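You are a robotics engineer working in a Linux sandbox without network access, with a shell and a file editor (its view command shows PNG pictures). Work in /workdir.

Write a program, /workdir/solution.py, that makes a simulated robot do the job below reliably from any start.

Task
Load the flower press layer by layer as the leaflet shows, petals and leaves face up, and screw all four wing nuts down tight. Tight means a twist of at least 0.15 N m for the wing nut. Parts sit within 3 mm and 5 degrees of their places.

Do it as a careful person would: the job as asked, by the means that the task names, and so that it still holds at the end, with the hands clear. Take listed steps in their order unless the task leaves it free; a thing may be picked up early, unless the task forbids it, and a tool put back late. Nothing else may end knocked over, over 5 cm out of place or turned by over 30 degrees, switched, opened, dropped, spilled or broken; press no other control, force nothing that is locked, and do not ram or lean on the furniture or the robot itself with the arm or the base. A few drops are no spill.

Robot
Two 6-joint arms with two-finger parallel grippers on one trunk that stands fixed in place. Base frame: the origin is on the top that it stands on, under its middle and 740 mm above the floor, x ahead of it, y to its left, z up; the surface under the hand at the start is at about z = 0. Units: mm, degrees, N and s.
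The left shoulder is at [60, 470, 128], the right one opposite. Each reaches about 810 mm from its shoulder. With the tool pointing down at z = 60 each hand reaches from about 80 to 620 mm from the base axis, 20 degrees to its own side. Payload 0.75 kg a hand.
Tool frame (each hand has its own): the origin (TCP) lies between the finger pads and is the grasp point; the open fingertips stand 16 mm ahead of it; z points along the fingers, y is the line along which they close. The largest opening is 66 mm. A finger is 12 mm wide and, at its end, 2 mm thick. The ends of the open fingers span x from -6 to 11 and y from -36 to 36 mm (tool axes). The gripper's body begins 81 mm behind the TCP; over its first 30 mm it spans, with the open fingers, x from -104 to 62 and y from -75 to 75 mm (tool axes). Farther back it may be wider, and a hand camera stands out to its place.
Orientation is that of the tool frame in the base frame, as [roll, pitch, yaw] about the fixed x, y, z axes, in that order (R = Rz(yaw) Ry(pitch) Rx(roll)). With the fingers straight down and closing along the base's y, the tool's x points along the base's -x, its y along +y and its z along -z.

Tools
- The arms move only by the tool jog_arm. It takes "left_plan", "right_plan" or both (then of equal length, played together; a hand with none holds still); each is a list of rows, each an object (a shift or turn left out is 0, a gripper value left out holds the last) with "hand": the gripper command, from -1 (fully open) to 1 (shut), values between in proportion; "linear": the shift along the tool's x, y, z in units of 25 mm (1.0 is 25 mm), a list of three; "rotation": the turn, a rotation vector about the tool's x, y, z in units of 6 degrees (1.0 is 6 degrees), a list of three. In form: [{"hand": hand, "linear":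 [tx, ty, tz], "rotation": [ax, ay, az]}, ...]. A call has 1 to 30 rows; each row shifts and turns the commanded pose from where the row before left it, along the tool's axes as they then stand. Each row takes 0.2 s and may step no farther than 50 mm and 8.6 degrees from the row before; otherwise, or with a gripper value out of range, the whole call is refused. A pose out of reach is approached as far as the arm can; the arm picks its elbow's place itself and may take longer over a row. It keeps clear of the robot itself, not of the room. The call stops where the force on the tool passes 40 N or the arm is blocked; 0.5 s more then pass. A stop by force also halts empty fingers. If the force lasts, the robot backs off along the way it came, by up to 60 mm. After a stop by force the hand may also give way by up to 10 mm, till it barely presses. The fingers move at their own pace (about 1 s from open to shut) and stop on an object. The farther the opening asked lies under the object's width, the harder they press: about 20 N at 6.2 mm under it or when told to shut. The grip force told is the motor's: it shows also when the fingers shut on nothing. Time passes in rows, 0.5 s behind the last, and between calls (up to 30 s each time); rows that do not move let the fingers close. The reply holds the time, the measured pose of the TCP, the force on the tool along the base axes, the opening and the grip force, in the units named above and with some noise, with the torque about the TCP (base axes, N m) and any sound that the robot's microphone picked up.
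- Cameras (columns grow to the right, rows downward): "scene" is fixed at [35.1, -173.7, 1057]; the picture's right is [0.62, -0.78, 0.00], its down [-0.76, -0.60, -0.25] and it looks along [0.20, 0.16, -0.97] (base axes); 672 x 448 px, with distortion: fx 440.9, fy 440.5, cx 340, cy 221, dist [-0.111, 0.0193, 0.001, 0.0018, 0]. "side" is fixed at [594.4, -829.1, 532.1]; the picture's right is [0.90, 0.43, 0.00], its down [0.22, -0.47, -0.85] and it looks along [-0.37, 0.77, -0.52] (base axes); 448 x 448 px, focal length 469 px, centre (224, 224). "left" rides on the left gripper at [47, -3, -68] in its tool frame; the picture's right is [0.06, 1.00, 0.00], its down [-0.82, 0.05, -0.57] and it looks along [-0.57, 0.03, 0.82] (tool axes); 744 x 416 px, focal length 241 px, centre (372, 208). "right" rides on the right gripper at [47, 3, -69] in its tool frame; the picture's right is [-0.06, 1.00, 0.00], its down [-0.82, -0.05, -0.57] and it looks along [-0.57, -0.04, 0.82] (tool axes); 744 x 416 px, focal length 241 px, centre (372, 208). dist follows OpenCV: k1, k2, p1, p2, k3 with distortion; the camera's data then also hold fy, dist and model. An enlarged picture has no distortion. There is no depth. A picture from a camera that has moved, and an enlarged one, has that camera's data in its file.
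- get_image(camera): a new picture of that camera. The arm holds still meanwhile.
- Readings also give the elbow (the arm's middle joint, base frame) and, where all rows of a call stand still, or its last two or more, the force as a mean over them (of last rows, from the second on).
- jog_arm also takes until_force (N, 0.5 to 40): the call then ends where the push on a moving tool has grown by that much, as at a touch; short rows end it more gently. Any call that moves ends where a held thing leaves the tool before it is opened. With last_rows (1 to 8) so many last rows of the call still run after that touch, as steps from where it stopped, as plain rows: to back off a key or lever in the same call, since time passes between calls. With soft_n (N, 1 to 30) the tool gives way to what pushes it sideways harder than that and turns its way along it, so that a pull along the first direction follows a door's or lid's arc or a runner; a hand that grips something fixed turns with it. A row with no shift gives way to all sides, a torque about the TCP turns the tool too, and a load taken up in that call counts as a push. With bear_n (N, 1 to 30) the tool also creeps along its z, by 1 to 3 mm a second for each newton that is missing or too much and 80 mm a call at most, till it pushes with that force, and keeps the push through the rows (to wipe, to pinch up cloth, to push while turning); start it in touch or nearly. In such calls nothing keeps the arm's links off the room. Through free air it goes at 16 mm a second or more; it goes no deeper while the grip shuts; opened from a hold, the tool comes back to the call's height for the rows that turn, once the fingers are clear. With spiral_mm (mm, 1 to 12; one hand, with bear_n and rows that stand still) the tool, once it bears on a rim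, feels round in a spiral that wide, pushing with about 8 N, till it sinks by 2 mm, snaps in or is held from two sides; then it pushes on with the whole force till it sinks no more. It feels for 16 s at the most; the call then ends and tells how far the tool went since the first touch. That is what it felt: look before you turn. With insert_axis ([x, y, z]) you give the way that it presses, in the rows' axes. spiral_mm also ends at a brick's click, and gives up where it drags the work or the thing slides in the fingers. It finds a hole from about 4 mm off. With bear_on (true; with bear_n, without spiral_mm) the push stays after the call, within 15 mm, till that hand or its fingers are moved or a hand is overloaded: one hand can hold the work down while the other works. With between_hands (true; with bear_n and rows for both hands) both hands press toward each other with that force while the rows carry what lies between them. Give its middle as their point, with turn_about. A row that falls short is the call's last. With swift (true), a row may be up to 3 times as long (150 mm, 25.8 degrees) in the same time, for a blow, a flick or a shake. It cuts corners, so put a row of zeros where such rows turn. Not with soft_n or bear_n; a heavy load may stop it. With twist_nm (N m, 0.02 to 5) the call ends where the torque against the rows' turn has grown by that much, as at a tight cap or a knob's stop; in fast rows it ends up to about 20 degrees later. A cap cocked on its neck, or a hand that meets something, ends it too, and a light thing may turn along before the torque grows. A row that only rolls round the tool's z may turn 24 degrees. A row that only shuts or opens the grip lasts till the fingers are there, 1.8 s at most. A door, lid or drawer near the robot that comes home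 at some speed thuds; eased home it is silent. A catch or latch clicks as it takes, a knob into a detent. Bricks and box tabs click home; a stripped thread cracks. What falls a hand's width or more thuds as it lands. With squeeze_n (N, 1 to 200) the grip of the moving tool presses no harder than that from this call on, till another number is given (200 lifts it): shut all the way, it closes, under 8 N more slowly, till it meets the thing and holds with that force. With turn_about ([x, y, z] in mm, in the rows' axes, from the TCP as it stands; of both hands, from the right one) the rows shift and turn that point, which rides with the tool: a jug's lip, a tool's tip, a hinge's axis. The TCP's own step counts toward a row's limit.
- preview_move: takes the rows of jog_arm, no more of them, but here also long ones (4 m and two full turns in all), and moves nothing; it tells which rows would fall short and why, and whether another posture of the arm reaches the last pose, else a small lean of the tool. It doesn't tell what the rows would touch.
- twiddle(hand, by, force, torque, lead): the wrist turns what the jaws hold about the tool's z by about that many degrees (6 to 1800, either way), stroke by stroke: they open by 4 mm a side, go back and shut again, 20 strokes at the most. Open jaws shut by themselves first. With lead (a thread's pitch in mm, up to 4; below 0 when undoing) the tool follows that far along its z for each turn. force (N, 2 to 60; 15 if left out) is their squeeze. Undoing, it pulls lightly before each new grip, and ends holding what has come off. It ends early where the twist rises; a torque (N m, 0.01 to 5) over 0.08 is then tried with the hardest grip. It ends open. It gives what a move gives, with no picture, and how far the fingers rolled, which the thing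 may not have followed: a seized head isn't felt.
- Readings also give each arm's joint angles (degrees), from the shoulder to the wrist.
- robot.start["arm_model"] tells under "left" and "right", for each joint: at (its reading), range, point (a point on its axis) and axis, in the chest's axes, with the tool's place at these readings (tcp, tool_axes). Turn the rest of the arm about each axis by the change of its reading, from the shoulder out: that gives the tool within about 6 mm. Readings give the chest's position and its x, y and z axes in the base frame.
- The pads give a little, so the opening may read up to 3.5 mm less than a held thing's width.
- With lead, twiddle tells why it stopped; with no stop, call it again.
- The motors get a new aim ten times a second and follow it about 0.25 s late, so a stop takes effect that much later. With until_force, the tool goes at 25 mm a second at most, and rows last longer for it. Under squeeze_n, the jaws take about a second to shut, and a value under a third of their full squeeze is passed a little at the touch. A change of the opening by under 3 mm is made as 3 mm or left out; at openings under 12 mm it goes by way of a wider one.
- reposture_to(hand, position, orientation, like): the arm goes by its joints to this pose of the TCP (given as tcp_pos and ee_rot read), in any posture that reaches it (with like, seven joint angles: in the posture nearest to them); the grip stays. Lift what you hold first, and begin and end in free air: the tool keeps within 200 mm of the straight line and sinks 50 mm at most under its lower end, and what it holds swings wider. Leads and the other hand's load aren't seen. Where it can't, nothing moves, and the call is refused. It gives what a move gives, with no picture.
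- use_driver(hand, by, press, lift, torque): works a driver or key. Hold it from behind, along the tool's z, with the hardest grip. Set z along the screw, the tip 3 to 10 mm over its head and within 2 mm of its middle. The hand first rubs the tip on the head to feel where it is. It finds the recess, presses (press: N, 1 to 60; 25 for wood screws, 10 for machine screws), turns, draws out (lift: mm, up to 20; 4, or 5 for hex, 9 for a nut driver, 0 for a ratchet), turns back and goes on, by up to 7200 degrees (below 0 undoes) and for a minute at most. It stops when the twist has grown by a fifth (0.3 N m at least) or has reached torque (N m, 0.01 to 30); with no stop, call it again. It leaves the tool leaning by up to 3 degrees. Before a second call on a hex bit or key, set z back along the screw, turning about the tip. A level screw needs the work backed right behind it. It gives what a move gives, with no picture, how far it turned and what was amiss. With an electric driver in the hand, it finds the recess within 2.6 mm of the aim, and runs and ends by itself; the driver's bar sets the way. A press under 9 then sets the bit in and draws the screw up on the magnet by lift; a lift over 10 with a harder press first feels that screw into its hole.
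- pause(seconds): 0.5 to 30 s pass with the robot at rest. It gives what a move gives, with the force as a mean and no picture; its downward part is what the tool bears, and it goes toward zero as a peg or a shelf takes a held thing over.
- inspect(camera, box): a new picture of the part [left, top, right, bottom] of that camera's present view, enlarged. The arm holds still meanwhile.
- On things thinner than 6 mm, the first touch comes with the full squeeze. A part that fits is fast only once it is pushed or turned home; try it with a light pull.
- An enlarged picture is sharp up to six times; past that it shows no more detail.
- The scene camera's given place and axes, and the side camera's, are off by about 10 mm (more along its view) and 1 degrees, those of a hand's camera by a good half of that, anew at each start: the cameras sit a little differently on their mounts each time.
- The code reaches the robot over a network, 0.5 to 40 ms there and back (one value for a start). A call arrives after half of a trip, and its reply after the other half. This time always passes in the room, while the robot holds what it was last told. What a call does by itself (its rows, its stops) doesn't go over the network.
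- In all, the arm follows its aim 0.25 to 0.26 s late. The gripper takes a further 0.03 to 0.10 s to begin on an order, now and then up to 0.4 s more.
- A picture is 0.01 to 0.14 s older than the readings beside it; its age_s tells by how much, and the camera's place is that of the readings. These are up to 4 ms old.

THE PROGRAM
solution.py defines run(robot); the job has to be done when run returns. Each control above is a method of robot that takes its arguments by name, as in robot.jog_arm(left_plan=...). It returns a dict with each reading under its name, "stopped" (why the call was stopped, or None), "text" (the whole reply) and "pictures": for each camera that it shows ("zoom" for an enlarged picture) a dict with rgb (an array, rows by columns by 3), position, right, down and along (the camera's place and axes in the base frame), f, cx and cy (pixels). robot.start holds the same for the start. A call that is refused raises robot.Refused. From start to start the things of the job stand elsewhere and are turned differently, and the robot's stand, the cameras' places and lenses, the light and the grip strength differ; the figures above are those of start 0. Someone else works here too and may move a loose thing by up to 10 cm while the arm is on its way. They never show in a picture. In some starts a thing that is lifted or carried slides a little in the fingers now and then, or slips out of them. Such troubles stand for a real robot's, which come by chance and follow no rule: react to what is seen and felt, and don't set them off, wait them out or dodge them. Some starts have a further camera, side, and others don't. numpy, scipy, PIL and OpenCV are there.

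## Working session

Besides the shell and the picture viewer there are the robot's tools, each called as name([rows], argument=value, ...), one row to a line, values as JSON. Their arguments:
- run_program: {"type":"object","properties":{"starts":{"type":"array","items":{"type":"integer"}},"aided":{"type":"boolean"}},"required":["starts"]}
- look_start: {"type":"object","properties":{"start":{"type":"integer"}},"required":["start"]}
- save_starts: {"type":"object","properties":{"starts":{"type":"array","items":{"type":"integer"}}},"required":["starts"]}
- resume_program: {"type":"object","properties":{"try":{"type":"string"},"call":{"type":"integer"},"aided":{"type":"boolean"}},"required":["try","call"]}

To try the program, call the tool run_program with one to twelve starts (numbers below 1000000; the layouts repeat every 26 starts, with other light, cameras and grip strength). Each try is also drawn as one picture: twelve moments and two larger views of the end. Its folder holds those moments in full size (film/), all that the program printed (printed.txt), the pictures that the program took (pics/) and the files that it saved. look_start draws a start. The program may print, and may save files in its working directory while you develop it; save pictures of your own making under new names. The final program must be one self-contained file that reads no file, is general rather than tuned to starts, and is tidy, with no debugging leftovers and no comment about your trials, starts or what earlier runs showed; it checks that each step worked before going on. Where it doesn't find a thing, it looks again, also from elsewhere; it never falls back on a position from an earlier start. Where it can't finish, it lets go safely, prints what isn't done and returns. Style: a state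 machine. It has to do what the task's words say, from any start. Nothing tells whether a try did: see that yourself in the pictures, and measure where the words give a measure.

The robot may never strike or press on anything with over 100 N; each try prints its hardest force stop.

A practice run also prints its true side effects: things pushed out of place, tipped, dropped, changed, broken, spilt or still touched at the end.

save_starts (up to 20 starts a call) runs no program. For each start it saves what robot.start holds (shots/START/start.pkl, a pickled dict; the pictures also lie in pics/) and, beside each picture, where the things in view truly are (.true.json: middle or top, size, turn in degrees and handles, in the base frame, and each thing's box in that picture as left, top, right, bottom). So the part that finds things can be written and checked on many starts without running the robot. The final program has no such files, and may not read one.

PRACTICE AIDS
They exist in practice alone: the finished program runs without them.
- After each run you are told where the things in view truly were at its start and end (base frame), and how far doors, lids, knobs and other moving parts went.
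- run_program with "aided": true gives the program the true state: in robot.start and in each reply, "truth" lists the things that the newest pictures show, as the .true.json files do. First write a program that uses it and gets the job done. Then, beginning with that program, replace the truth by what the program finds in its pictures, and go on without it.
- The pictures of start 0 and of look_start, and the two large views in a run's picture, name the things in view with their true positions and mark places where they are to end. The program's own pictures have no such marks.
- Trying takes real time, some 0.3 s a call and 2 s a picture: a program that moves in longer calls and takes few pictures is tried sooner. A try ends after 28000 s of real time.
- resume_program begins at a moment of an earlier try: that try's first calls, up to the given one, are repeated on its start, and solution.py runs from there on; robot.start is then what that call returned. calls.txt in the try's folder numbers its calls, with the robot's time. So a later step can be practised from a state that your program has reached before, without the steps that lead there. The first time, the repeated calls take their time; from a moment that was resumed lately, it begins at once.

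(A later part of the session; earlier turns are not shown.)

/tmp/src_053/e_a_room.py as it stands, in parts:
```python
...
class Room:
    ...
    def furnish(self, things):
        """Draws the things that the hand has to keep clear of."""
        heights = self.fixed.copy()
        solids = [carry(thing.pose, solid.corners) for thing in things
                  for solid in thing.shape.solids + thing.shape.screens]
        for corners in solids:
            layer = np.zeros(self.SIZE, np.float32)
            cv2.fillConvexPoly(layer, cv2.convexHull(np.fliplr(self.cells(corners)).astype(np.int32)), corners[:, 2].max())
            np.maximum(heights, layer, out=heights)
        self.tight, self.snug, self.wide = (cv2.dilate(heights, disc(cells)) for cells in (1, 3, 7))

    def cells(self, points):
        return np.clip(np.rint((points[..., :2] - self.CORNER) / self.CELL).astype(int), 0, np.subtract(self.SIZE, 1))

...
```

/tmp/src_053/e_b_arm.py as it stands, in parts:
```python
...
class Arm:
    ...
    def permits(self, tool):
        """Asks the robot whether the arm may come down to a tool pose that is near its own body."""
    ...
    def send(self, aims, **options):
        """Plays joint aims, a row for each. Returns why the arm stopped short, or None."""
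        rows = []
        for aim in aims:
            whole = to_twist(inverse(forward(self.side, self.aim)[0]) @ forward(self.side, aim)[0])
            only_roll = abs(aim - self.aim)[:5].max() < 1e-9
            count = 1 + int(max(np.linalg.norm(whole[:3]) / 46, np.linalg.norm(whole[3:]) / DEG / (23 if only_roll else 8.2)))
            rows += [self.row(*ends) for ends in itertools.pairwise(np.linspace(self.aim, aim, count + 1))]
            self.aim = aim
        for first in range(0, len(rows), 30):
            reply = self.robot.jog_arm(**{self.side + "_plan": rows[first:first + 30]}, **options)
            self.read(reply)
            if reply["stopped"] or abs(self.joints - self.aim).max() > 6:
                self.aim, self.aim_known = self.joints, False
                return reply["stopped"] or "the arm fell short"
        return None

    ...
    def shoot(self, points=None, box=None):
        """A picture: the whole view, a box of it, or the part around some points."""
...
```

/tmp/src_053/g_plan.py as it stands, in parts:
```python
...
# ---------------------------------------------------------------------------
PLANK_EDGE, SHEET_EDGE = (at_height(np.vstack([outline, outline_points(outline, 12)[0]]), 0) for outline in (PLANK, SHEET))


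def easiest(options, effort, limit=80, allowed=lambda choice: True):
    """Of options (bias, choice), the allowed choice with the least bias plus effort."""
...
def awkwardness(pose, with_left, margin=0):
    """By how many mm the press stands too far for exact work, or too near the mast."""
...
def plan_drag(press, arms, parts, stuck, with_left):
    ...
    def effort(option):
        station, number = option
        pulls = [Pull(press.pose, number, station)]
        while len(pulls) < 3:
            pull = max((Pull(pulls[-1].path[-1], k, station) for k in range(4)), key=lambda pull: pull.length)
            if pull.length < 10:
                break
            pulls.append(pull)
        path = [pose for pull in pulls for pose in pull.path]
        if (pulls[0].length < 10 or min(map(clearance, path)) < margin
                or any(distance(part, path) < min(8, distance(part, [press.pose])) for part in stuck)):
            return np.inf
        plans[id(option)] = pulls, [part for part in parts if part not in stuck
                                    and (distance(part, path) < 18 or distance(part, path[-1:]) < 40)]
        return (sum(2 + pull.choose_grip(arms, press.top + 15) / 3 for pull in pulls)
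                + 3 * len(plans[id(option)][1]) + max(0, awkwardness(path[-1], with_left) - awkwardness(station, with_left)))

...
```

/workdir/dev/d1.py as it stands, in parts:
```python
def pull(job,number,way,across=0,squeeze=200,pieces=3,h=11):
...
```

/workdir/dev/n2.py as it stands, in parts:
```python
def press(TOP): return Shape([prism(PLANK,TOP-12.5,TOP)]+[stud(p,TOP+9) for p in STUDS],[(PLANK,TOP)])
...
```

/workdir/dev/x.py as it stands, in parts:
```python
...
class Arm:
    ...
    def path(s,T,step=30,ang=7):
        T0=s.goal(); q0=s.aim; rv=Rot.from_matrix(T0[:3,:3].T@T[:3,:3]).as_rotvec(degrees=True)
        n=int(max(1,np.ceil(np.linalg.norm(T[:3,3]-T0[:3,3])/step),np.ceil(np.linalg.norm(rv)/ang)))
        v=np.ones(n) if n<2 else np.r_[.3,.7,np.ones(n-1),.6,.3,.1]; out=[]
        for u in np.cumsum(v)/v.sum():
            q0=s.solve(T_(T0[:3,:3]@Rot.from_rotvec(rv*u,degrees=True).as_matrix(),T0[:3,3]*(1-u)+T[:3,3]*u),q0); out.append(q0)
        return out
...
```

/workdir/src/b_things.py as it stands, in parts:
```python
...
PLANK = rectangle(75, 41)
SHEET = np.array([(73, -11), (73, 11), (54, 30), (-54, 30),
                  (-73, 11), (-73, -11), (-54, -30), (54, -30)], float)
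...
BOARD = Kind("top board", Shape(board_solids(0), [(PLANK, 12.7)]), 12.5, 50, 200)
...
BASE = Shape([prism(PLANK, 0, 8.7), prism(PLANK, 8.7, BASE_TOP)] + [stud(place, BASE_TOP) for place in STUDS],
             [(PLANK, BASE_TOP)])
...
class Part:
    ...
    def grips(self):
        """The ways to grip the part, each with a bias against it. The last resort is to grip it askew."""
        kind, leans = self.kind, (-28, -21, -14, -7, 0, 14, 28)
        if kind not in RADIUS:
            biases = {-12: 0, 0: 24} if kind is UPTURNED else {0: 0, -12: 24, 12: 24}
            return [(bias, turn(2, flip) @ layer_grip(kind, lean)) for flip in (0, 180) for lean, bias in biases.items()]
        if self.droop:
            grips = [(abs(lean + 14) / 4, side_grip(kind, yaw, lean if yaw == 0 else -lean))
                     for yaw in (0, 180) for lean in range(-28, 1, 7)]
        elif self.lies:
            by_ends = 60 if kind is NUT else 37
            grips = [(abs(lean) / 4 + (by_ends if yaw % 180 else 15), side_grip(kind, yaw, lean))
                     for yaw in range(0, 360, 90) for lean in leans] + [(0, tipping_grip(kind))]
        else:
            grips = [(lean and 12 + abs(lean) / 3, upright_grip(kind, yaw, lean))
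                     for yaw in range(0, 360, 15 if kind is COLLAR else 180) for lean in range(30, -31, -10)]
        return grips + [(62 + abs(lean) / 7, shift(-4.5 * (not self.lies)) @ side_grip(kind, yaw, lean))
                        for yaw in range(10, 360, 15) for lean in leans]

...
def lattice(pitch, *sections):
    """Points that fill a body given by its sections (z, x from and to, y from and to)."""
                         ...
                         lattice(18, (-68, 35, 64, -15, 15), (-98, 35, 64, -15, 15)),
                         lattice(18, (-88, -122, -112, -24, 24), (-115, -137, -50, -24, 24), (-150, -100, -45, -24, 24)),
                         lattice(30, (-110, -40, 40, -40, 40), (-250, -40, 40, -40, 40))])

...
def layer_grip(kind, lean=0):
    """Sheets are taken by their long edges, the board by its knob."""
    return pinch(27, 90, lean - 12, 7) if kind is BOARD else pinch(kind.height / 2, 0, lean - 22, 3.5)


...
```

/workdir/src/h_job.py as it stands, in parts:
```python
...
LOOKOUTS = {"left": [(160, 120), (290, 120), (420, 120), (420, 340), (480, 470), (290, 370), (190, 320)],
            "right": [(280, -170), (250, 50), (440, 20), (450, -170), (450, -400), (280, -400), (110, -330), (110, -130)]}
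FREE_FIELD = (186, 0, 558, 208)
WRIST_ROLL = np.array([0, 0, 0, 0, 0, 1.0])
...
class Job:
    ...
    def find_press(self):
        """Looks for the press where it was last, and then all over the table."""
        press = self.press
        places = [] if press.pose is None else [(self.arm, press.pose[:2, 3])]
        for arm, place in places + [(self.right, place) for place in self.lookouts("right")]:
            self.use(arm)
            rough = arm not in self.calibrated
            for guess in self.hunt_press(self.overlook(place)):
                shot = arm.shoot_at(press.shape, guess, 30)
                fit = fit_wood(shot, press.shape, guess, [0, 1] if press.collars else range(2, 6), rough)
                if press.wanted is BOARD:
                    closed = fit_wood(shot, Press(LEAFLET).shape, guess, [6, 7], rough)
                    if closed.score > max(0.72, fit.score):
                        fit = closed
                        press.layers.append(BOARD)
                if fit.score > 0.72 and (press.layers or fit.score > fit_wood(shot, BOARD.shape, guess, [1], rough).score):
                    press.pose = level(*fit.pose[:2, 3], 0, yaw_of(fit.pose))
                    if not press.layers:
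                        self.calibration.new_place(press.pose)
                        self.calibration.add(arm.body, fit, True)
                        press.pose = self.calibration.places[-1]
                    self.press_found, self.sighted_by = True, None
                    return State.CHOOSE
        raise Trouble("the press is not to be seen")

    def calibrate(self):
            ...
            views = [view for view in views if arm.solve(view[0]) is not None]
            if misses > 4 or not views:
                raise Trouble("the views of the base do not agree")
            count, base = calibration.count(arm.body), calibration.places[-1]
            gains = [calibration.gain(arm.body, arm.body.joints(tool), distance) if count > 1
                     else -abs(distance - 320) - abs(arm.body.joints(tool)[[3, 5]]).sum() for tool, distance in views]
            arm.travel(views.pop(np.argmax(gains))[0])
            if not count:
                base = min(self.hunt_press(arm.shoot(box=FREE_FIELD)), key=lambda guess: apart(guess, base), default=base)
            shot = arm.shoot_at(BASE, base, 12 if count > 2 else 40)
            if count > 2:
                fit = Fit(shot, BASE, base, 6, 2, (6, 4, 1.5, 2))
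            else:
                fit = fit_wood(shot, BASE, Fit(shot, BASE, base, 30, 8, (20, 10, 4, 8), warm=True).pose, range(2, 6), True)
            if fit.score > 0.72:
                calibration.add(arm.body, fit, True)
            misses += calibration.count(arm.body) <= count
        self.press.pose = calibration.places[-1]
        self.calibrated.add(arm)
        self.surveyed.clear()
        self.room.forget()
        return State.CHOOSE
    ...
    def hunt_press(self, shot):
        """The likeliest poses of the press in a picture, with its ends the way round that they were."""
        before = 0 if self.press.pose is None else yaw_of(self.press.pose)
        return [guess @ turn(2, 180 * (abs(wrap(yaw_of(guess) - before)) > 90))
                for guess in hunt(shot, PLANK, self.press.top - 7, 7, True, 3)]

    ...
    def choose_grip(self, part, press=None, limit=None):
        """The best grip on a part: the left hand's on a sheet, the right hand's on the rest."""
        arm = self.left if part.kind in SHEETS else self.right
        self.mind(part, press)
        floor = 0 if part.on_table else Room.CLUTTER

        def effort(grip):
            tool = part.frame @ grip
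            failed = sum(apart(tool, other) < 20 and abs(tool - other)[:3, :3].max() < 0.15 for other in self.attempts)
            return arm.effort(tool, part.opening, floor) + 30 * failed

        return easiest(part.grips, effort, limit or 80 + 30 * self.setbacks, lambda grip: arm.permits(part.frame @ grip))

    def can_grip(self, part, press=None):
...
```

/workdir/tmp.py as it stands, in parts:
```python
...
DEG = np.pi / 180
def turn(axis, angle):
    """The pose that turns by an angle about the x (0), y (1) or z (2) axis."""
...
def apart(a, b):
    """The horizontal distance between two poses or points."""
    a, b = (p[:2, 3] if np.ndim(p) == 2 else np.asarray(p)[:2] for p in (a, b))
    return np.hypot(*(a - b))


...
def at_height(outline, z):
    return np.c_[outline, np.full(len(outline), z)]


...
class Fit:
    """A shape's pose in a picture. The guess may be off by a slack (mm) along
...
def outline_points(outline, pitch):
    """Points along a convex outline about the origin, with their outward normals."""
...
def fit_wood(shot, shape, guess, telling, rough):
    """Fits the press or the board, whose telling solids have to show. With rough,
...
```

```bash
cd /workdir && cp -r src /tmp/src_058 && python3 - <<'E'
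import sys; sys.path.insert(0,'dev'); from sub import *
sub('b_things.py',
'''            return [(bias, turn(2, flip) @ layer_grip(kind, lean)) for flip in (0, 180) for lean, bias in biases.items()]''',
'''            return [(bias, turn(2, flip) @ layer_grip(kind, lean))
                    for flip in (0, 180) for lean, bias in biases.items()]''',
'''                         lattice(18, (-88, -122, -112, -24, 24), (-115, -137, -50, -24, 24), (-150, -100, -45, -24, 24)),''',
'''                         lattice(18, (-88, -122, -112, -24, 24), (-115, -137, -50, -24, 24),
                                 (-150, -100, -45, -24, 24)),''')
sub('e_a_room.py',
'''            cv2.fillConvexPoly(layer, cv2.convexHull(np.fliplr(self.cells(corners)).astype(np.int32)), corners[:, 2].max())''',
'''            outline = cv2.convexHull(np.fliplr(self.cells(corners)).astype(np.int32))
            cv2.fillConvexPoly(layer, outline, corners[:, 2].max())''')
sub('e_b_arm.py',
'''            only_roll = abs(aim - self.aim)[:5].max() < 1e-9
            count = 1 + int(max(np.linalg.norm(whole[:3]) / 46, np.linalg.norm(whole[3:]) / DEG / (23 if only_roll else 8.2)))''',
'''            widest_turn = 23 if abs(aim - self.aim)[:5].max() < 1e-9 else 8.2
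            count = 1 + int(max(np.linalg.norm(whole[:3]) / 46, np.linalg.norm(whole[3:]) / DEG / widest_turn))''')
sub('g_plan.py',
'''PLANK_EDGE, SHEET_EDGE = (at_height(np.vstack([outline, outline_points(outline, 12)[0]]), 0) for outline in (PLANK, SHEET))''',
'''PLANK_EDGE, SHEET_EDGE = (at_height(np.vstack([outline, outline_points(outline, 12)[0]]), 0)
                          for outline in (PLANK, SHEET))''',
'''        return (sum(2 + pull.choose_grip(arms, press.top + 15) / 3 for pull in pulls)
                + 3 * len(plans[id(option)][1]) + max(0, awkwardness(path[-1], with_left) - awkwardness(station, with_left)))''',
'''        return (sum(2 + pull.choose_grip(arms, press.top + 15) / 3 for pull in pulls) + 3 * len(plans[id(option)][1])
                + max(0, awkwardness(path[-1], with_left) - awkwardness(station, with_left)))''')
sub('h_job.py',
'''            "right": [(280, -170), (250, 50), (440, 20), (450, -170), (450, -400), (280, -400), (110, -330), (110, -130)]}''',
'''            "right": [(280, -170), (250, 50), (440, 20), (450, -170),
                      (450, -400), (280, -400), (110, -330), (110, -130)]}''',
'''                if fit.score > 0.72 and (press.layers or fit.score > fit_wood(shot, BOARD.shape, guess, [1], rough).score):''',
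'''                if fit.score > 0.72 and (
                        press.layers or fit.score > fit_wood(shot, BOARD.shape, guess, [1], rough).score):''',
'''                base = min(self.hunt_press(arm.shoot(box=FREE_FIELD)), key=lambda guess: apart(guess, base), default=base)''',
'''                guesses = self.hunt_press(arm.shoot(box=FREE_FIELD))
                base = min(guesses, key=lambda guess: apart(guess, base), default=base)''',
'''                fit = fit_wood(shot, BASE, Fit(shot, BASE, base, 30, 8, (20, 10, 4, 8), warm=True).pose, range(2, 6), True)''',
'''                guess = Fit(shot, BASE, base, 30, 8, (20, 10, 4, 8), warm=True).pose
                fit = fit_wood(shot, BASE, guess, range(2, 6), True)''',
'''        return easiest(part.grips, effort, limit or 80 + 30 * self.setbacks, lambda grip: arm.permits(part.frame @ grip))''',
'''        return easiest(part.grips, effort, limit or 80 + 30 * self.setbacks,
                       lambda grip: arm.permits(part.frame @ grip))''')
E
awk 'length>120 {print FILENAME": "FNR": "length}' src/*.py; ./mk.sh; df -h /workdir | tail -1; du -sh runs
```

```text
2325 solution.py
/dev/vda        252G   15G   67G  18% /
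12G	runs
```

run_program(starts=[214,210,215,219,224,227,218,212,220,208,209,211], aided=false)

```text
start 214: the program ran to its end; ended at 3388 s after 2312 calls; force stops 0; side effects: none; picture: runs/059_start214/film.png
truly, at the start (base frame, mm): press base middle [371.0, -27.0, 37.0], turned 15.0 degrees; press card middle [229.0, 104.0, 18.0], turned 2.0 degrees; blotter middle [400.0, 203.0, 17.0], turned 2.0 degrees; press card middle [224.0, 194.0, 18.0], turned 3.0 degrees; blotter middle [390.0, 383.0, 17.0], turned 5.0 degrees; press card middle [219.0, 284.0, 18.0], turned 5.0 degrees; blotter middle [404.0, 113.0, 17.0], turned 5.0 degrees; press card middle [214.0, 374.0, 18.0], turned 2.0 degrees; press pad middle [395.0, 293.0, 19.0], turned 3.0 degrees; top board middle [439.0, -248.0, 19.0], turned -90.0 degrees; collar middle [132.0, -317.0, 5.0], turned 70.0 degrees; collar middle [192.0, -63.0, 5.0], turned -10.0 degrees; collar middle [201.0, -5.0, 5.0], turned 81.0 degrees; collar middle [441.0, -400.0, 5.0], turned 180.0 degrees; wing nut middle [293.0, -255.0, 7.0], turned 98.0 degrees; wing nut middle [246.0, -254.0, 7.0], turned 28.0 degrees
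truly, at the end (base frame, mm): press base middle [242.0, -63.0, 37.0], turned -17.0 degrees; press card middle [241.0, -62.0, 23.0], turned 163.0 degrees; blotter middle [242.0, -64.0, 26.0], turned 165.0 degrees; press card middle [242.0, -62.0, 28.0], turned 164.0 degrees; blotter middle [242.0, -63.0, 31.0], turned 164.0 degrees; press card middle [241.0, -64.0, 33.0], turned 164.0 degrees; blotter middle [241.0, -64.0, 36.0], turned -16.0 degrees; press card middle [241.0, -63.0, 38.0], turned 163.0 degrees; press pad middle [242.0, -63.0, 42.0], turned 163.0 degrees; top board middle [241.0, -63.0, 63.0], turned -17.0 degrees; collar middle [309.0, -55.0, 61.0], turned 62.0 degrees; collar middle [191.0, -18.0, 61.0], turned 59.0 degrees; collar middle [293.0, -108.0, 61.0], turned 121.0 degrees; collar middle [175.0, -71.0, 61.0], turned -107.0 degrees; wing nut middle [190.0, -18.0, 75.0], turned 74.0 degrees; wing nut middle [293.0, -108.0, 75.0], turned -43.0 degrees
[374] LAY_LAYER: stopped in row 23 (left hand): the held thing left the tool; the commanded pose is now the measured one
[503] LAY_LAYER: stopped in row 8 (left hand): the held thing left the tool; the commanded pose is now the measured one
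[663] LAY_LAYER: stopped in row 4 (right hand): the held thing left the tool; the commanded pose is now the measured one
[1161] FETCH_PART: stopped in row 5 (right hand): the held thing left the tool; the commanded pose is now the measured one
[1204] FETCH_PART: stopped in row 4 (right hand): the held thing left the tool; the commanded pose is now the measured one
[1247] FETCH_PART: stopped in row 5 (right hand): the held thing left the tool; the commanded pose is now the measured one
[1369] START_NUT: stopped in row 2 (right hand): the held thing left the tool; the commanded pose is now the measured one
[1526] START_NUT: stopped in row 3 (right hand): the held thing left the tool; the commanded pose is now the measured one
The press is loaded and screwed down.
calls 2312 time 3387.6

start 210: the program crashed; ended at 814 s after 658 calls; force stops 0; side effects: none; picture: runs/059_start210/film.png
truly, at the start (base frame, mm): press base middle [304.0, 70.0, 37.0], turned -169.0 degrees; press card middle [243.0, 240.0, 18.0], turned -8.0 degrees; blotter middle [428.0, 308.0, 17.0], turned -8.0 degrees; press card middle [254.0, 329.0, 18.0], turned -7.0 degrees; blotter middle [450.0, 487.0, 17.0], turned -5.0 degrees; press card middle [265.0, 419.0, 18.0], turned -5.0 degrees; blotter middle [418.0, 219.0, 17.0], turned -5.0 degrees; press card middle [276.0, 508.0, 18.0], turned -8.0 degrees; press pad middle [439.0, 397.0, 19.0], turned -7.0 degrees; top board middle [425.0, -143.0, 19.0], turned 145.0 degrees; collar middle [187.0, -258.0, 5.0], turned 115.0 degrees; collar middle [476.0, -27.0, 5.0], turned 87.0 degrees; collar middle [328.0, -366.0, 5.0], turned 156.0 degrees; collar middle [70.0, -188.0, 5.0], turned -84.0 degrees; wing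 nut middle [113.0, -12.0, 7.0], turned -163.0 degrees; wing nut middle [287.0, -109.0, 7.0], turned 163.0 degrees
truly, at the end (base frame, mm): press base middle [213.0, -64.0, 37.0], turned -126.0 degrees; press card middle [212.0, -63.0, 23.0], turned 54.0 degrees; blotter middle [214.0, -64.0, 26.0], turned -126.0 degrees; press card middle [213.0, -63.0, 28.0], turned 54.0 degrees; blotter middle [214.0, -64.0, 31.0], turned 54.0 degrees; press card middle [213.0, -63.0, 33.0], turned 53.0 degrees; blotter middle [212.0, -62.0, 35.0], turned -127.0 degrees; press card middle [212.0, -62.0, 38.0], turned 53.0 degrees; press pad middle [213.0, -63.0, 42.0], turned 53.0 degrees; top board middle [425.0, -143.0, 19.0], turned 145.0 degrees; collar middle [187.0, -258.0, 5.0], turned 115.0 degrees; collar middle [476.0, -27.0, 5.0], turned 87.0 degrees; collar middle [328.0, -366.0, 5.0], turned 156.0 degrees; collar middle [70.0, -188.0, 5.0], turned -84.0 degrees; wing nut middle [113.0, -12.0, 7.0], turned -163.0 degrees; wing nut middle [258.0, -304.0, 10.0], turned -149.0 degrees
Traceback (most recent call last):
  File "solution.py", line 2318, in run
    install(job); job.run(); print('calls',robot.n,'time',robot.t)
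                  ~~~~~~~^^
  File "solution.py", line 1430, in run
    self.state = getattr(self, self.state.name.lower())()
                 ~~~~~~~~~~~~~~~~~~~~~~~~~~~~~~~~~~~~~~^^
  File "solution.py", line 2304, in g
    try: return f(self)
                ~^^^^^^
  File "solution.py", line 1632, in make_room
    self.set_aside(next(part for part in self.hemmed_in() if self.can_grip(part)), [self.press.pose])
                   ~~~~^^^^^^^^^^^^^^^^^^^^^^^^^^^^^^^^^^^^^^^^^^^^^^^^^^^^^^^^^^
StopIteration

start 215: the program ran to its end; ended at 2410 s after 1671 calls; force stops 0; side effects: none; picture: runs/059_start215/film.png
truly, at the start (base frame, mm): press base middle [127.0, -61.0, 37.0], turned 102.0 degrees; press card middle [252.0, 125.0, 18.0], turned 2.0 degrees; blotter middle [422.0, 225.0, 17.0], turned 2.0 degrees; press card middle [246.0, 215.0, 18.0], turned 4.0 degrees; blotter middle [411.0, 405.0, 17.0], turned 5.0 degrees; press card middle [240.0, 304.0, 18.0], turned 5.0 degrees; blotter middle [427.0, 136.0, 17.0], turned 5.0 degrees; press card middle [235.0, 394.0, 18.0], turned 2.0 degrees; press pad middle [416.0, 315.0, 19.0], turned 4.0 degrees; top board middle [435.0, -305.0, 19.0], turned -127.0 degrees; collar middle [270.0, -387.0, 5.0], turned 34.0 degrees; collar middle [265.0, -440.0, 5.0], turned -133.0 degrees; collar middle [305.0, -120.0, 5.0], turned 145.0 degrees; collar middle [455.0, -117.0, 5.0], turned 174.0 degrees; wing nut middle [151.0, -217.0, 7.0], turned 41.0 degrees; wing nut middle [233.0, -246.0, 7.0], turned 21.0 degrees
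truly, at the end (base frame, mm): press base middle [192.0, -63.0, 37.0], turned 53.0 degrees; press card middle [191.0, -63.0, 23.0], turned 52.0 degrees; blotter middle [191.0, -62.0, 26.0], turned 53.0 degrees; press card middle [193.0, -62.0, 28.0], turned 52.0 degrees; blotter middle [192.0, -62.0, 31.0], turned 52.0 degrees; press card middle [194.0, -64.0, 33.0], turned 52.0 degrees; blotter middle [194.0, -64.0, 36.0], turned -128.0 degrees; press card middle [193.0, -65.0, 38.0], turned 52.0 degrees; press pad middle [194.0, -63.0, 42.0], turned 53.0 degrees; top board middle [193.0, -63.0, 63.0], turned 52.0 degrees; collar middle [177.0, -129.0, 61.0], turned 109.0 degrees; collar middle [208.0, 3.0, 61.0], turned -67.0 degrees; collar middle [133.0, -96.0, 61.0], turned -136.0 degrees; collar middle [252.0, -31.0, 61.0], turned -127.0 degrees; wing nut middle [133.0, -95.0, 75.0], turned -156.0 degrees; wing nut middle [252.0, -30.0, 75.0], turned 40.0 degrees
The press is loaded and screwed down.
calls 1671 time 2410.4

start 219: the program ran to its end; ended at 2740 s after 1803 calls; force stops 0; side effects: none; picture: runs/059_start219/film.png
truly, at the start (base frame, mm): press base middle [315.0, -25.0, 37.0], turned -155.0 degrees; press card middle [250.0, 118.0, 18.0], turned -2.0 degrees; blotter middle [427.0, 206.0, 17.0], turned -2.0 degrees; press card middle [251.0, 208.0, 18.0], turned -1.0 degrees; blotter middle [430.0, 385.0, 17.0], turned 1.0 degrees; press card middle [253.0, 298.0, 18.0], turned 1.0 degrees; blotter middle [426.0, 116.0, 17.0], turned 1.0 degrees; press card middle [254.0, 388.0, 18.0], turned -2.0 degrees; press pad middle [429.0, 295.0, 19.0], turned -1.0 degrees; top board middle [362.0, -203.0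, 19.0], turned 65.0 degrees; collar middle [463.0, -370.0, 5.0], turned -141.0 degrees; collar middle [256.0, -208.0, 5.0], turned 134.0 degrees; collar middle [458.0, -72.0, 5.0], turned 53.0 degrees; collar middle [90.0, -251.0, 5.0], turned 3.0 degrees; wing nut middle [142.0, -170.0, 7.0], turned 21.0 degrees; wing nut middle [209.0, -254.0, 7.0], turned 7.0 degrees
truly, at the end (base frame, mm): press base middle [228.0, -48.0, 37.0], turned 154.0 degrees; press card middle [227.0, -49.0, 23.0], turned 154.0 degrees; blotter middle [227.0, -49.0, 26.0], turned -26.0 degrees; press card middle [228.0, -49.0, 28.0], turned 155.0 degrees; blotter middle [228.0, -49.0, 31.0], turned 154.0 degrees; press card middle [228.0, -48.0, 33.0], turned 154.0 degrees; blotter middle [227.0, -49.0, 36.0], turned -26.0 degrees; press card middle [228.0, -49.0, 38.0], turned 154.0 degrees; press pad middle [229.0, -47.0, 42.0], turned 155.0 degrees; top board middle [229.0, -48.0, 63.0], turned -26.0 degrees; collar middle [161.0, -46.0, 61.0], turned -63.0 degrees; collar middle [272.0, -99.0, 61.0], turned -173.0 degrees; collar middle [185.0, 5.0, 61.0], turned -133.0 degrees; collar middle [297.0, -50.0, 61.0], turned 59.0 degrees; wing nut middle [272.0, -100.0, 75.0], turned 151.0 degrees; wing nut middle [185.0, 4.0, 75.0], turned 73.0 degrees
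[865] FETCH_PART: the wing nut has not stayed where it was put
The press is loaded and screwed down.
calls 1803 time 2740.0

start 224: the program ran to its end; ended at 2634 s after 1856 calls; force stops 0; side effects: none; picture: runs/059_start224/film.png
truly, at the start (base frame, mm): press base middle [325.0, -49.0, 37.0], turned 70.0 degrees; press card middle [266.0, 115.0, 18.0], turned -1.0 degrees; blotter middle [440.0, 207.0, 17.0], turned -1.0 degrees; press card middle [264.0, 205.0, 18.0], turned 1.0 degrees; blotter middle [438.0, 387.0, 17.0], turned 2.0 degrees; press card middle [263.0, 295.0, 18.0], turned 2.0 degrees; blotter middle [442.0, 117.0, 17.0], turned 2.0 degrees; press card middle [262.0, 385.0, 18.0], turned -1.0 degrees; press pad middle [439.0, 297.0, 19.0], turned 1.0 degrees; top board middle [374.0, -422.0, 19.0], turned -18.0 degrees; collar middle [146.0, -57.0, 5.0], turned -56.0 degrees; collar middle [180.0, -252.0, 5.0], turned -67.0 degrees; collar middle [203.0, 25.0, 5.0], turned 160.0 degrees; collar middle [265.0, -174.0, 5.0], turned -85.0 degrees; wing nut middle [381.0, -192.0, 7.0], turned 165.0 degrees; wing nut middle [75.0, -217.0, 7.0], turned 14.0 degrees
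truly, at the end (base frame, mm): press base middle [209.0, -67.0, 37.0], turned 51.0 degrees; press card middle [209.0, -66.0, 23.0], turned 50.0 degrees; blotter middle [209.0, -67.0, 26.0], turned -130.0 degrees; press card middle [209.0, -68.0, 28.0], turned 50.0 degrees; blotter middle [210.0, -67.0, 31.0], turned 51.0 degrees; press card middle [208.0, -66.0, 33.0], turned 52.0 degrees; blotter middle [208.0, -67.0, 36.0], turned -129.0 degrees; press card middle [207.0, -66.0, 38.0], turned 51.0 degrees; press pad middle [209.0, -65.0, 42.0], turned 50.0 degrees; top board middle [208.0, -66.0, 63.0], turned -129.0 degrees; collar middle [191.0, -133.0, 61.0], turned 23.0 degrees; collar middle [148.0, -97.0, 61.0], turned 16.0 degrees; collar middle [226.0, -1.0, 61.0], turned -157.0 degrees; collar middle [269.0, -37.0, 61.0], turned -12.0 degrees; wing nut middle [148.0, -97.0, 75.0], turned 77.0 degrees; wing nut middle [270.0, -37.0, 75.0], turned 138.0 degrees
The press is loaded and screwed down.
calls 1856 time 2634.4

start 227: the program ran to its end; ended at 2782 s after 1812 calls; force stops 0; side effects: none; picture: runs/059_start227/film.png
truly, at the start (base frame, mm): press base middle [367.0, -22.0, 37.0], turned -10.0 degrees; press card middle [215.0, 93.0, 18.0], turned 1.0 degrees; blotter middle [387.0, 191.0, 17.0], turned 1.0 degrees; press card middle [211.0, 183.0, 18.0], turned 2.0 degrees; blotter middle [379.0, 370.0, 17.0], turned 4.0 degrees; press card middle [207.0, 273.0, 18.0], turned 4.0 degrees; blotter middle [390.0, 101.0, 17.0], turned 4.0 degrees; press card middle [203.0, 363.0, 18.0], turned 1.0 degrees; press pad middle [383.0, 280.0, 19.0], turned 2.0 degrees; top board middle [269.0, -514.0, 19.0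], turned 21.0 degrees; collar middle [118.0, -262.0, 5.0], turned -98.0 degrees; collar middle [220.0, -202.0, 5.0], turned 78.0 degrees; collar middle [204.0, -348.0, 5.0], turned -107.0 degrees; collar middle [247.0, -110.0, 5.0], turned 80.0 degrees; wing nut middle [263.0, -163.0, 7.0], turned -164.0 degrees; wing nut middle [188.0, -258.0, 7.0], turned -148.0 degrees
truly, at the end (base frame, mm): press base middle [263.0, -43.0, 37.0], turned -20.0 degrees; press card middle [263.0, -44.0, 23.0], turned 160.0 degrees; blotter middle [264.0, -44.0, 26.0], turned 161.0 degrees; press card middle [264.0, -41.0, 28.0], turned 161.0 degrees; blotter middle [264.0, -42.0, 31.0], turned 160.0 degrees; press card middle [263.0, -42.0, 33.0], turned 159.0 degrees; blotter middle [262.0, -44.0, 36.0], turned -20.0 degrees; press card middle [263.0, -44.0, 38.0], turned 160.0 degrees; press pad middle [263.0, -44.0, 42.0], turned 161.0 degrees; top board middle [264.0, -43.0, 64.0], turned 160.0 degrees; collar middle [331.0, -38.0, 61.0], turned -50.0 degrees; collar middle [215.0, 5.0, 61.0], turned 148.0 degrees; collar middle [196.0, -48.0, 61.0], turned -85.0 degrees; collar middle [313.0, -90.0, 61.0], turned 123.0 degrees; wing nut middle [312.0, -90.0, 75.0], turned 53.0 degrees; wing nut middle [214.0, 5.0, 75.0], turned 68.0 degrees
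[1185] FETCH_PART: the wing nut has not stayed where it was put
The press is loaded and screwed down.
calls 1812 time 2781.7

start 218: the program ran to its end; ended at 3490 s after 2434 calls; force stops 0; side effects: none; picture: runs/059_start218/film.png
truly, at the start (base frame, mm): press base middle [274.0, -53.0, 37.0], turned -107.0 degrees; press card middle [210.0, 119.0, 18.0], turned -8.0 degrees; blotter middle [396.0, 187.0, 17.0], turned -8.0 degrees; press card middle [221.0, 208.0, 18.0], turned -7.0 degrees; blotter middle [418.0, 366.0, 17.0], turned -5.0 degrees; press card middle [232.0, 298.0, 18.0], turned -5.0 degrees; blotter middle [385.0, 98.0, 17.0], turned -5.0 degrees; press card middle [243.0, 387.0, 18.0], turned -8.0 degrees; press pad middle [407.0, 276.0, 19.0], turned -7.0 degrees; top board middle [443.0, -118.0, 19.0], turned -102.0 degrees; collar middle [380.0, 10.0, 5.0], turned -108.0 degrees; collar middle [353.0, -450.0, 5.0], turned -6.0 degrees; collar middle [279.0, -475.0, 5.0], turned 55.0 degrees; collar middle [202.0, -186.0, 5.0], turned 173.0 degrees; wing nut middle [234.0, -257.0, 7.0], turned -29.0 degrees; wing nut middle [341.0, -198.0, 7.0], turned 6.0 degrees
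truly, at the end (base frame, mm): press base middle [180.0, -75.0, 37.0], turned -122.0 degrees; press card middle [180.0, -76.0, 23.0], turned -122.0 degrees; press card middle [180.0, -75.0, 28.0], turned -122.0 degrees; blotter middle [181.0, -76.0, 31.0], turned 58.0 degrees; press card middle [181.0, -75.0, 33.0], turned 59.0 degrees; blotter middle [178.0, -74.0, 36.0], turned -122.0 degrees; press card middle [179.0, -74.0, 38.0], turned 59.0 degrees; press pad middle [179.0, -74.0, 42.0], turned 59.0 degrees; top board middle [180.0, -75.0, 63.0], turned 58.0 degrees; collar middle [124.0, -112.0, 61.0], turned 30.0 degrees; collar middle [171.0, -142.0, 61.0], turned 49.0 degrees; collar middle [190.0, -7.0, 61.0], turned 117.0 degrees; collar middle [237.0, -37.0, 61.0], turned 176.0 degrees; wing nut middle [171.0, -142.0, 75.0], turned 161.0 degrees; wing nut middle [237.0, -37.0, 75.0], turned -13.0 degrees; wing nut middle [123.0, -112.0, 75.0], turned -164.0 degrees
[237] LAY_LAYER: the pink blotter hangs aslant in the fingers
[461] LAY_LAYER: there is no room for the hand
[810] FETCH_PART: stopped in row 5 (right hand): the held thing left the tool; the commanded pose is now the measured one
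[1403] FETCH_PART: the wing nut is not in the fingers as it should be
The press is loaded and screwed down.
calls 2434 time 3489.8

start 212: the program ran to its end; ended at 3063 s after 2071 calls; force stops 0; side effects: none; picture: runs/059_start212/film.png
truly, at the start (base frame, mm): press base middle [336.0, 77.0, 37.0], turned 160.0 degrees; press card middle [255.0, 234.0, 18.0], turned 1.0 degrees; blotter middle [427.0, 332.0, 17.0], turned 1.0 degrees; press card middle [251.0, 324.0, 18.0], turned 3.0 degrees; blotter middle [419.0, 512.0, 17.0], turned 4.0 degrees; press card middle [247.0, 414.0, 18.0], turned 4.0 degrees; blotter middle [431.0, 242.0, 17.0], turned 4.0 degrees; press card middle [243.0, 504.0, 18.0], turned 1.0 degrees; press pad middle [423.0, 422.0, 19.0], turned 3.0 degrees; top board middle [448.0, -100.0, 19.0], turned 106.0 degrees; collar middle [162.0, 166.0, 5.0], turned -81.0 degrees; collar middle [282.0, -87.0, 5.0], turned 96.0 degrees; collar middle [87.0, -199.0, 5.0], turned -6.0 degrees; collar middle [364.0, -218.0, 5.0], turned -79.0 degrees; wing nut middle [73.0, -39.0, 7.0], turned -145.0 degrees; wing nut middle [308.0, -129.0, 7.0], turned 87.0 degrees
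truly, at the end (base frame, mm): press base middle [233.0, -40.0, 37.0], turned 154.0 degrees; press card middle [233.0, -41.0, 23.0], turned 153.0 degrees; blotter middle [233.0, -41.0, 26.0], turned -27.0 degrees; press card middle [234.0, -42.0, 28.0], turned 153.0 degrees; blotter middle [232.0, -42.0, 31.0], turned 153.0 degrees; press card middle [234.0, -41.0, 33.0], turned 154.0 degrees; blotter middle [234.0, -39.0, 36.0], turned -25.0 degrees; press card middle [233.0, -38.0, 38.0], turned 155.0 degrees; press pad middle [233.0, -39.0, 42.0], turned 154.0 degrees; top board middle [233.0, -40.0, 63.0], turned -26.0 degrees; collar middle [165.0, -37.0, 61.0], turned 46.0 degrees; collar middle [277.0, -92.0, 61.0], turned 160.0 degrees; collar middle [190.0, 13.0, 61.0], turned 64.0 degrees; collar middle [301.0, -42.0, 60.0], turned -13.0 degrees; wing nut middle [277.0, -93.0, 75.0], turned 37.0 degrees; wing nut middle [190.0, 12.0, 75.0], turned -102.0 degrees
[170] MOVE_PRESS: stopped in row 7 (right hand): the held thing left the tool; the commanded pose is now the measured one
[504] LAY_LAYER: stopped in row 9 (left hand): the held thing left the tool; the commanded pose is now the measured one
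[531] LAY_LAYER: there is no room for the hand
[730] CHOOSE: no collar is to be seen
[761] CHOOSE: no collar is to be seen
The press is loaded and screwed down.
calls 2071 time 3062.5

start 220: the program ran to its end; ended at 3022 s after 2223 calls; force stops 0; side effects: none; picture: runs/059_start220/film.png
truly, at the start (base frame, mm): press base middle [313.0, 31.0, 37.0], turned 121.0 degrees; press card middle [254.0, 212.0, 18.0], turned -5.0 degrees; blotter middle [436.0, 290.0, 17.0], turned -5.0 degrees; press card middle [260.0, 302.0, 18.0], turned -4.0 degrees; blotter middle [448.0, 470.0, 17.0], turned -2.0 degrees; press card middle [267.0, 392.0, 18.0], turned -2.0 degrees; blotter middle [430.0, 201.0, 17.0], turned -2.0 degrees; press card middle [273.0, 482.0, 18.0], turned -5.0 degrees; press pad middle [442.0, 380.0, 19.0], turned -4.0 degrees; top board middle [385.0, -265.0, 19.0], turned -29.0 degrees; collar middle [104.0, -349.0, 5.0], turned 179.0 degrees; collar middle [284.0, -117.0, 5.0], turned 112.0 degrees; collar middle [80.0, -145.0, 5.0], turned 129.0 degrees; collar middle [207.0, -230.0, 5.0], turned 131.0 degrees; wing nut middle [88.0, -11.0, 7.0], turned -42.0 degrees; wing nut middle [338.0, -152.0, 7.0], turned 141.0 degrees
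truly, at the end (base frame, mm): press base middle [208.0, -72.0, 37.0], turned 50.0 degrees; press card middle [206.0, -71.0, 23.0], turned 50.0 degrees; blotter middle [206.0, -71.0, 26.0], turned -129.0 degrees; press card middle [206.0, -71.0, 28.0], turned 50.0 degrees; blotter middle [208.0, -70.0, 31.0], turned 49.0 degrees; press card middle [206.0, -72.0, 33.0], turned 49.0 degrees; blotter middle [207.0, -72.0, 36.0], turned -131.0 degrees; press card middle [209.0, -73.0, 38.0], turned 50.0 degrees; press pad middle [209.0, -73.0, 42.0], turned 50.0 degrees; top board middle [208.0, -72.0, 64.0], turned 50.0 degrees; collar middle [227.0, -7.0, 62.0], turned -83.0 degrees; collar middle [147.0, -101.0, 61.0], turned 149.0 degrees; collar middle [268.0, -43.0, 61.0], turned -165.0 degrees; collar middle [190.0, -138.0, 60.0], turned -161.0 degrees; wing nut middle [189.0, -137.0, 74.0], turned 7.0 degrees; wing nut middle [269.0, -43.0, 75.0], turned 139.0 degrees
The press is loaded and screwed down.
calls 2223 time 3021.8

start 208: the program ran to its end; ended at 2823 s after 1824 calls; force stops 0; side effects: none; picture: runs/059_start208/film.png
truly, at the start (base frame, mm): press base middle [299.0, -99.0, 37.0], turned -4.0 degrees; press card middle [181.0, 56.0, 18.0], turned 9.0 degrees; blotter middle [338.0, 177.0, 17.0], turned 9.0 degrees; press card middle [165.0, 144.0, 18.0], turned 11.0 degrees; blotter middle [305.0, 354.0, 17.0], turned 12.0 degrees; press card middle [148.0, 233.0, 18.0], turned 12.0 degrees; blotter middle [354.0, 88.0, 17.0], turned 12.0 degrees; press card middle [132.0, 321.0, 18.0], turned 9.0 degrees; press pad middle [321.0, 265.0, 19.0], turned 11.0 degrees; top board middle [465.0, -259.0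, 19.0], turned -82.0 degrees; collar middle [464.0, -47.0, 5.0], turned -123.0 degrees; collar middle [186.0, -185.0, 5.0], turned -80.0 degrees; collar middle [292.0, -318.0, 5.0], turned -16.0 degrees; collar middle [274.0, -276.0, 5.0], turned -7.0 degrees; wing nut middle [129.0, -61.0, 7.0], turned 88.0 degrees; wing nut middle [191.0, -244.0, 7.0], turned -99.0 degrees
truly, at the end (base frame, mm): press base middle [237.0, -65.0, 37.0], turned -25.0 degrees; press card middle [239.0, -64.0, 23.0], turned 155.0 degrees; blotter middle [238.0, -64.0, 26.0], turned 155.0 degrees; press card middle [237.0, -64.0, 28.0], turned 155.0 degrees; blotter middle [236.0, -64.0, 31.0], turned 155.0 degrees; press card middle [237.0, -65.0, 33.0], turned 154.0 degrees; blotter middle [238.0, -64.0, 36.0], turned 155.0 degrees; press card middle [237.0, -64.0, 38.0], turned 155.0 degrees; press pad middle [238.0, -64.0, 42.0], turned 156.0 degrees; top board middle [238.0, -65.0, 63.0], turned 155.0 degrees; collar middle [305.0, -65.0, 61.0], turned 38.0 degrees; collar middle [282.0, -116.0, 61.0], turned -27.0 degrees; collar middle [169.0, -64.0, 61.0], turned 64.0 degrees; collar middle [194.0, -13.0, 61.0], turned 64.0 degrees; wing nut middle [282.0, -116.0, 75.0], turned 168.0 degrees; wing nut middle [193.0, -13.0, 75.0], turned 71.0 degrees
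[686] FETCH_PART: the collar is not where it was
[1174] FETCH_PART: stopped in row 1 (right hand): the held thing left the tool; the commanded pose is now the measured one
The press is loaded and screwed down.
calls 1824 time 2823.1

start 209: the program ran to its end; ended at 2950 s after 1948 calls; force stops 0; side effects: none; picture: runs/059_start209/film.png
truly, at the start (base frame, mm): press base middle [395.0, -29.0, 37.0], turned 19.0 degrees; press card middle [262.0, 114.0, 18.0], turned 1.0 degrees; blotter middle [434.0, 212.0, 17.0], turned 1.0 degrees; press card middle [258.0, 204.0, 18.0], turned 3.0 degrees; blotter middle [426.0, 392.0, 17.0], turned 4.0 degrees; press card middle [254.0, 293.0, 18.0], turned 4.0 degrees; blotter middle [438.0, 122.0, 17.0], turned 4.0 degrees; press card middle [250.0, 383.0, 18.0], turned 1.0 degrees; press pad middle [430.0, 302.0, 19.0], turned 3.0 degrees; top board middle [453.0, -173.0, 19.0], turned -6.0 degrees; collar middle [196.0, -58.0, 5.0], turned 78.0 degrees; collar middle [225.0, -109.0, 5.0], turned 68.0 degrees; collar middle [334.0, -150.0, 5.0], turned 116.0 degrees; collar middle [200.0, -364.0, 5.0], turned -113.0 degrees; wing nut middle [178.0, -125.0, 7.0], turned -161.0 degrees; wing nut middle [335.0, -209.0, 7.0], turned -30.0 degrees
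truly, at the end (base frame, mm): press base middle [232.0, -64.0, 37.0], turned -37.0 degrees; press card middle [233.0, -63.0, 23.0], turned 142.0 degrees; blotter middle [233.0, -64.0, 26.0], turned -37.0 degrees; press card middle [233.0, -63.0, 28.0], turned 142.0 degrees; blotter middle [233.0, -63.0, 31.0], turned 142.0 degrees; press card middle [232.0, -65.0, 33.0], turned 143.0 degrees; blotter middle [231.0, -64.0, 36.0], turned -38.0 degrees; press card middle [232.0, -64.0, 38.0], turned 143.0 degrees; press pad middle [232.0, -64.0, 42.0], turned 143.0 degrees; top board middle [232.0, -64.0, 63.0], turned 143.0 degrees; collar middle [200.0, -4.0, 61.0], turned 125.0 degrees; collar middle [297.0, -79.0, 61.0], turned 134.0 degrees; collar middle [264.0, -124.0, 61.0], turned 162.0 degrees; collar middle [166.0, -49.0, 61.0], turned -66.0 degrees; wing nut middle [264.0, -124.0, 75.0], turned 125.0 degrees; wing nut middle [199.0, -4.0, 75.0], turned 40.0 degrees
The press is loaded and screwed down.
calls 1948 time 2949.9

start 211: the program ran to its end; ended at 2842 s after 1895 calls; force stops 0; side effects: none; picture: runs/059_start211/film.png
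truly, at the start (base frame, mm): press base middle [374.0, -107.0, 37.0], turned 107.0 degrees; press card middle [187.0, 94.0, 18.0], turned -10.0 degrees; blotter middle [374.0, 157.0, 17.0], turned -10.0 degrees; press card middle [200.0, 183.0, 18.0], turned -9.0 degrees; blotter middle [401.0, 335.0, 17.0], turned -7.0 degrees; press card middle [213.0, 272.0, 18.0], turned -7.0 degrees; blotter middle [361.0, 68.0, 17.0], turned -7.0 degrees; press card middle [227.0, 361.0, 18.0], turned -10.0 degrees; press pad middle [388.0, 246.0, 19.0], turned -9.0 degrees; top board middle [453.0, -347.0, 19.0], turned 162.0 degrees; collar middle [488.0, -90.0, 5.0], turned 101.0 degrees; collar middle [276.0, -132.0, 5.0], turned -32.0 degrees; collar middle [167.0, -192.0, 5.0], turned 78.0 degrees; collar middle [148.0, -149.0, 5.0], turned 5.0 degrees; wing nut middle [213.0, -257.0, 7.0], turned 65.0 degrees; wing nut middle [261.0, -193.0, 7.0], turned 161.0 degrees
truly, at the end (base frame, mm): press base middle [233.0, -66.0, 37.0], turned 140.0 degrees; press card middle [233.0, -65.0, 23.0], turned -37.0 degrees; blotter middle [233.0, -65.0, 26.0], turned -37.0 degrees; press card middle [232.0, -64.0, 28.0], turned -38.0 degrees; blotter middle [232.0, -64.0, 31.0], turned 141.0 degrees; press card middle [233.0, -68.0, 33.0], turned 139.0 degrees; blotter middle [231.0, -67.0, 36.0], turned -42.0 degrees; press card middle [231.0, -65.0, 38.0], turned 141.0 degrees; press pad middle [234.0, -65.0, 42.0], turned -41.0 degrees; top board middle [232.0, -66.0, 63.0], turned -40.0 degrees; collar middle [168.0, -48.0, 61.0], turned 170.0 degrees; collar middle [298.0, -83.0, 60.0], turned 50.0 degrees; collar middle [203.0, -5.0, 61.0], turned 136.0 degrees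; collar middle [262.0, -127.0, 61.0], turned 70.0 degrees; wing nut middle [203.0, -5.0, 75.0], turned 135.0 degrees; wing nut middle [263.0, -127.0, 75.0], turned -71.0 degrees
The press is loaded and screwed down.
calls 1895 time 2842.5
```

```bash
cd /workdir; grep -E '==|!!|^\[.*parts' runs/059_start210/trace.txt | tail -14 | cut -c1-420; tail -12 runs/059_start210/log.txt | cut -c1-330
```

```text
[328 466s] == SIGHT_PRESS left L1 C0 N0 (212.1 -63.8 -0.2 y53.7 t0.0)
[346 469s] == LAY_LAYER left L2 C0 N0 (211.9 -63.7 0.0 y53.8 t0.0)
[376 513s] == SIGHT_PRESS left L2 C0 N0 (211.9 -63.7 0.0 y53.8 t0.0)
[394 516s] == LAY_LAYER left L3 C0 N0 (212.0 -63.6 -0.2 y53.7 t0.0)
[425 566s] == SIGHT_PRESS left L3 C0 N0 (212.0 -63.6 -0.2 y53.7 t0.0)
[443 569s] == LAY_LAYER left L4 C0 N0 (211.8 -63.7 -0.1 y53.8 t0.0)
[474 616s] == SIGHT_PRESS left L4 C0 N0 (211.8 -63.7 -0.1 y53.8 t0.0)
[492 619s] == LAY_LAYER left L5 C0 N0 (212.0 -63.5 -0.2 y53.7 t0.0)
[534 699s] == SIGHT_PRESS left L5 C0 N0 (212.0 -63.5 -0.2 y53.7 t0.0)
[552 702s] == LAY_LAYER left L6 C0 N0 (212.3 -63.5 -0.3 y53.7 t0.0)
[583 750s] == SIGHT_PRESS left L6 C0 N0 (212.3 -63.5 -0.3 y53.7 t0.0)
[601 753s] == LAY_LAYER left L7 C0 N0 (212.0 -63.6 -0.4 y53.7 t0.0)
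[634 804s] == SIGHT_PRESS left L7 C0 N0 (212.0 -63.6 -0.4 y53.7 t0.0)
[652 807s] == MAKE_ROOM left L8 C0 N0 (211.9 -63.7 -0.2 y53.7 t0.0)
647 preview_move 806.7 right 18 {}       right hand would fall short: row 9, 10, 11, 12, 13, 14, 15, 16, 17, 18 (row 9: the arm would meet the other arm; short by 29.0 mm and 4.0 degrees; no clear posture reaches the last pose from here; it does with the tool turned by [-13.0, 7.0, -1.0] degrees about the base axes)
648 preview_move 806.7 right 18 {}       right hand would fall short: row 10, 11, 12, 13, 14, 15, 16, 17, 18 (row 10: the arm would meet the other arm; short by 61.0 mm and 7.0 degrees; another posture of the arm reaches the last pose)
649 preview_move 806.7 right 18 {}       right hand would fall short: row 9, 10, 11, 12, 13, 14, 15, 16, 17, 18 (row 9: the arm would meet the other arm; short by 31.0 mm and 3.0 degrees; another posture of the arm reaches the last pose)
650 preview_move 806.7 right 18 {}       right hand would fall short: row 10, 11, 12, 13, 14, 15, 16, 17, 18 (row 10: the arm would meet the other arm; short by 59.0 mm and 7.0 degrees; another posture of the arm reaches the last pose)
651 preview_move 806.7 right 18 {}       right hand would fall short: row 10, 11, 12 (row 10: the arm would meet the other arm; short by 57.0 mm and 5.0 degrees; another posture of the arm reaches the last pose)
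652 preview_move 806.7 right 18 {}       every row is in reach
653 jog_arm 813.9 left 29 {} [339.7, 465.2, 258.5] [0.6, -15.2, 0.0, 100.4, 0.6, 94.2, 1.6] [7.5, -1.1, 3.6] [-0.11, -0.23, 0.02] 65.9 0.0
654 preview_move 813.9 right 18 {}       right hand would fall short: row 18 (row 18: the arm would meet the robot's body; short by 7.0 mm and 0.0 degrees; no clear posture reaches the last pose from here; it does with the tool turned by [-13.0, 7.0, 0.0] degrees about the base axes)
655 preview_move 813.9 right 18 {}       right hand would fall short: row 18 (row 18: the arm would meet the robot's body; short by 3.0 mm and 0.0 degrees; no clear posture reaches the last pose from here; it does with the tool turned by [-4.0, 14.0, 0.0] degrees about the base axes)
656 preview_move 813.9 right 18 {}       right hand would fall short: row 18 (row 18: the arm would meet the robot's body; short by 12.0 mm and 0.0 degrees; no clear posture reaches the last pose from here; it does with the tool turned by [-13.0, 7.0, -1.0] degrees about the base axes)
657 preview_move 813.9 right 18 {}       every row is in reach
658 preview_move 813.9 right 18 {}       every row is in reach
```

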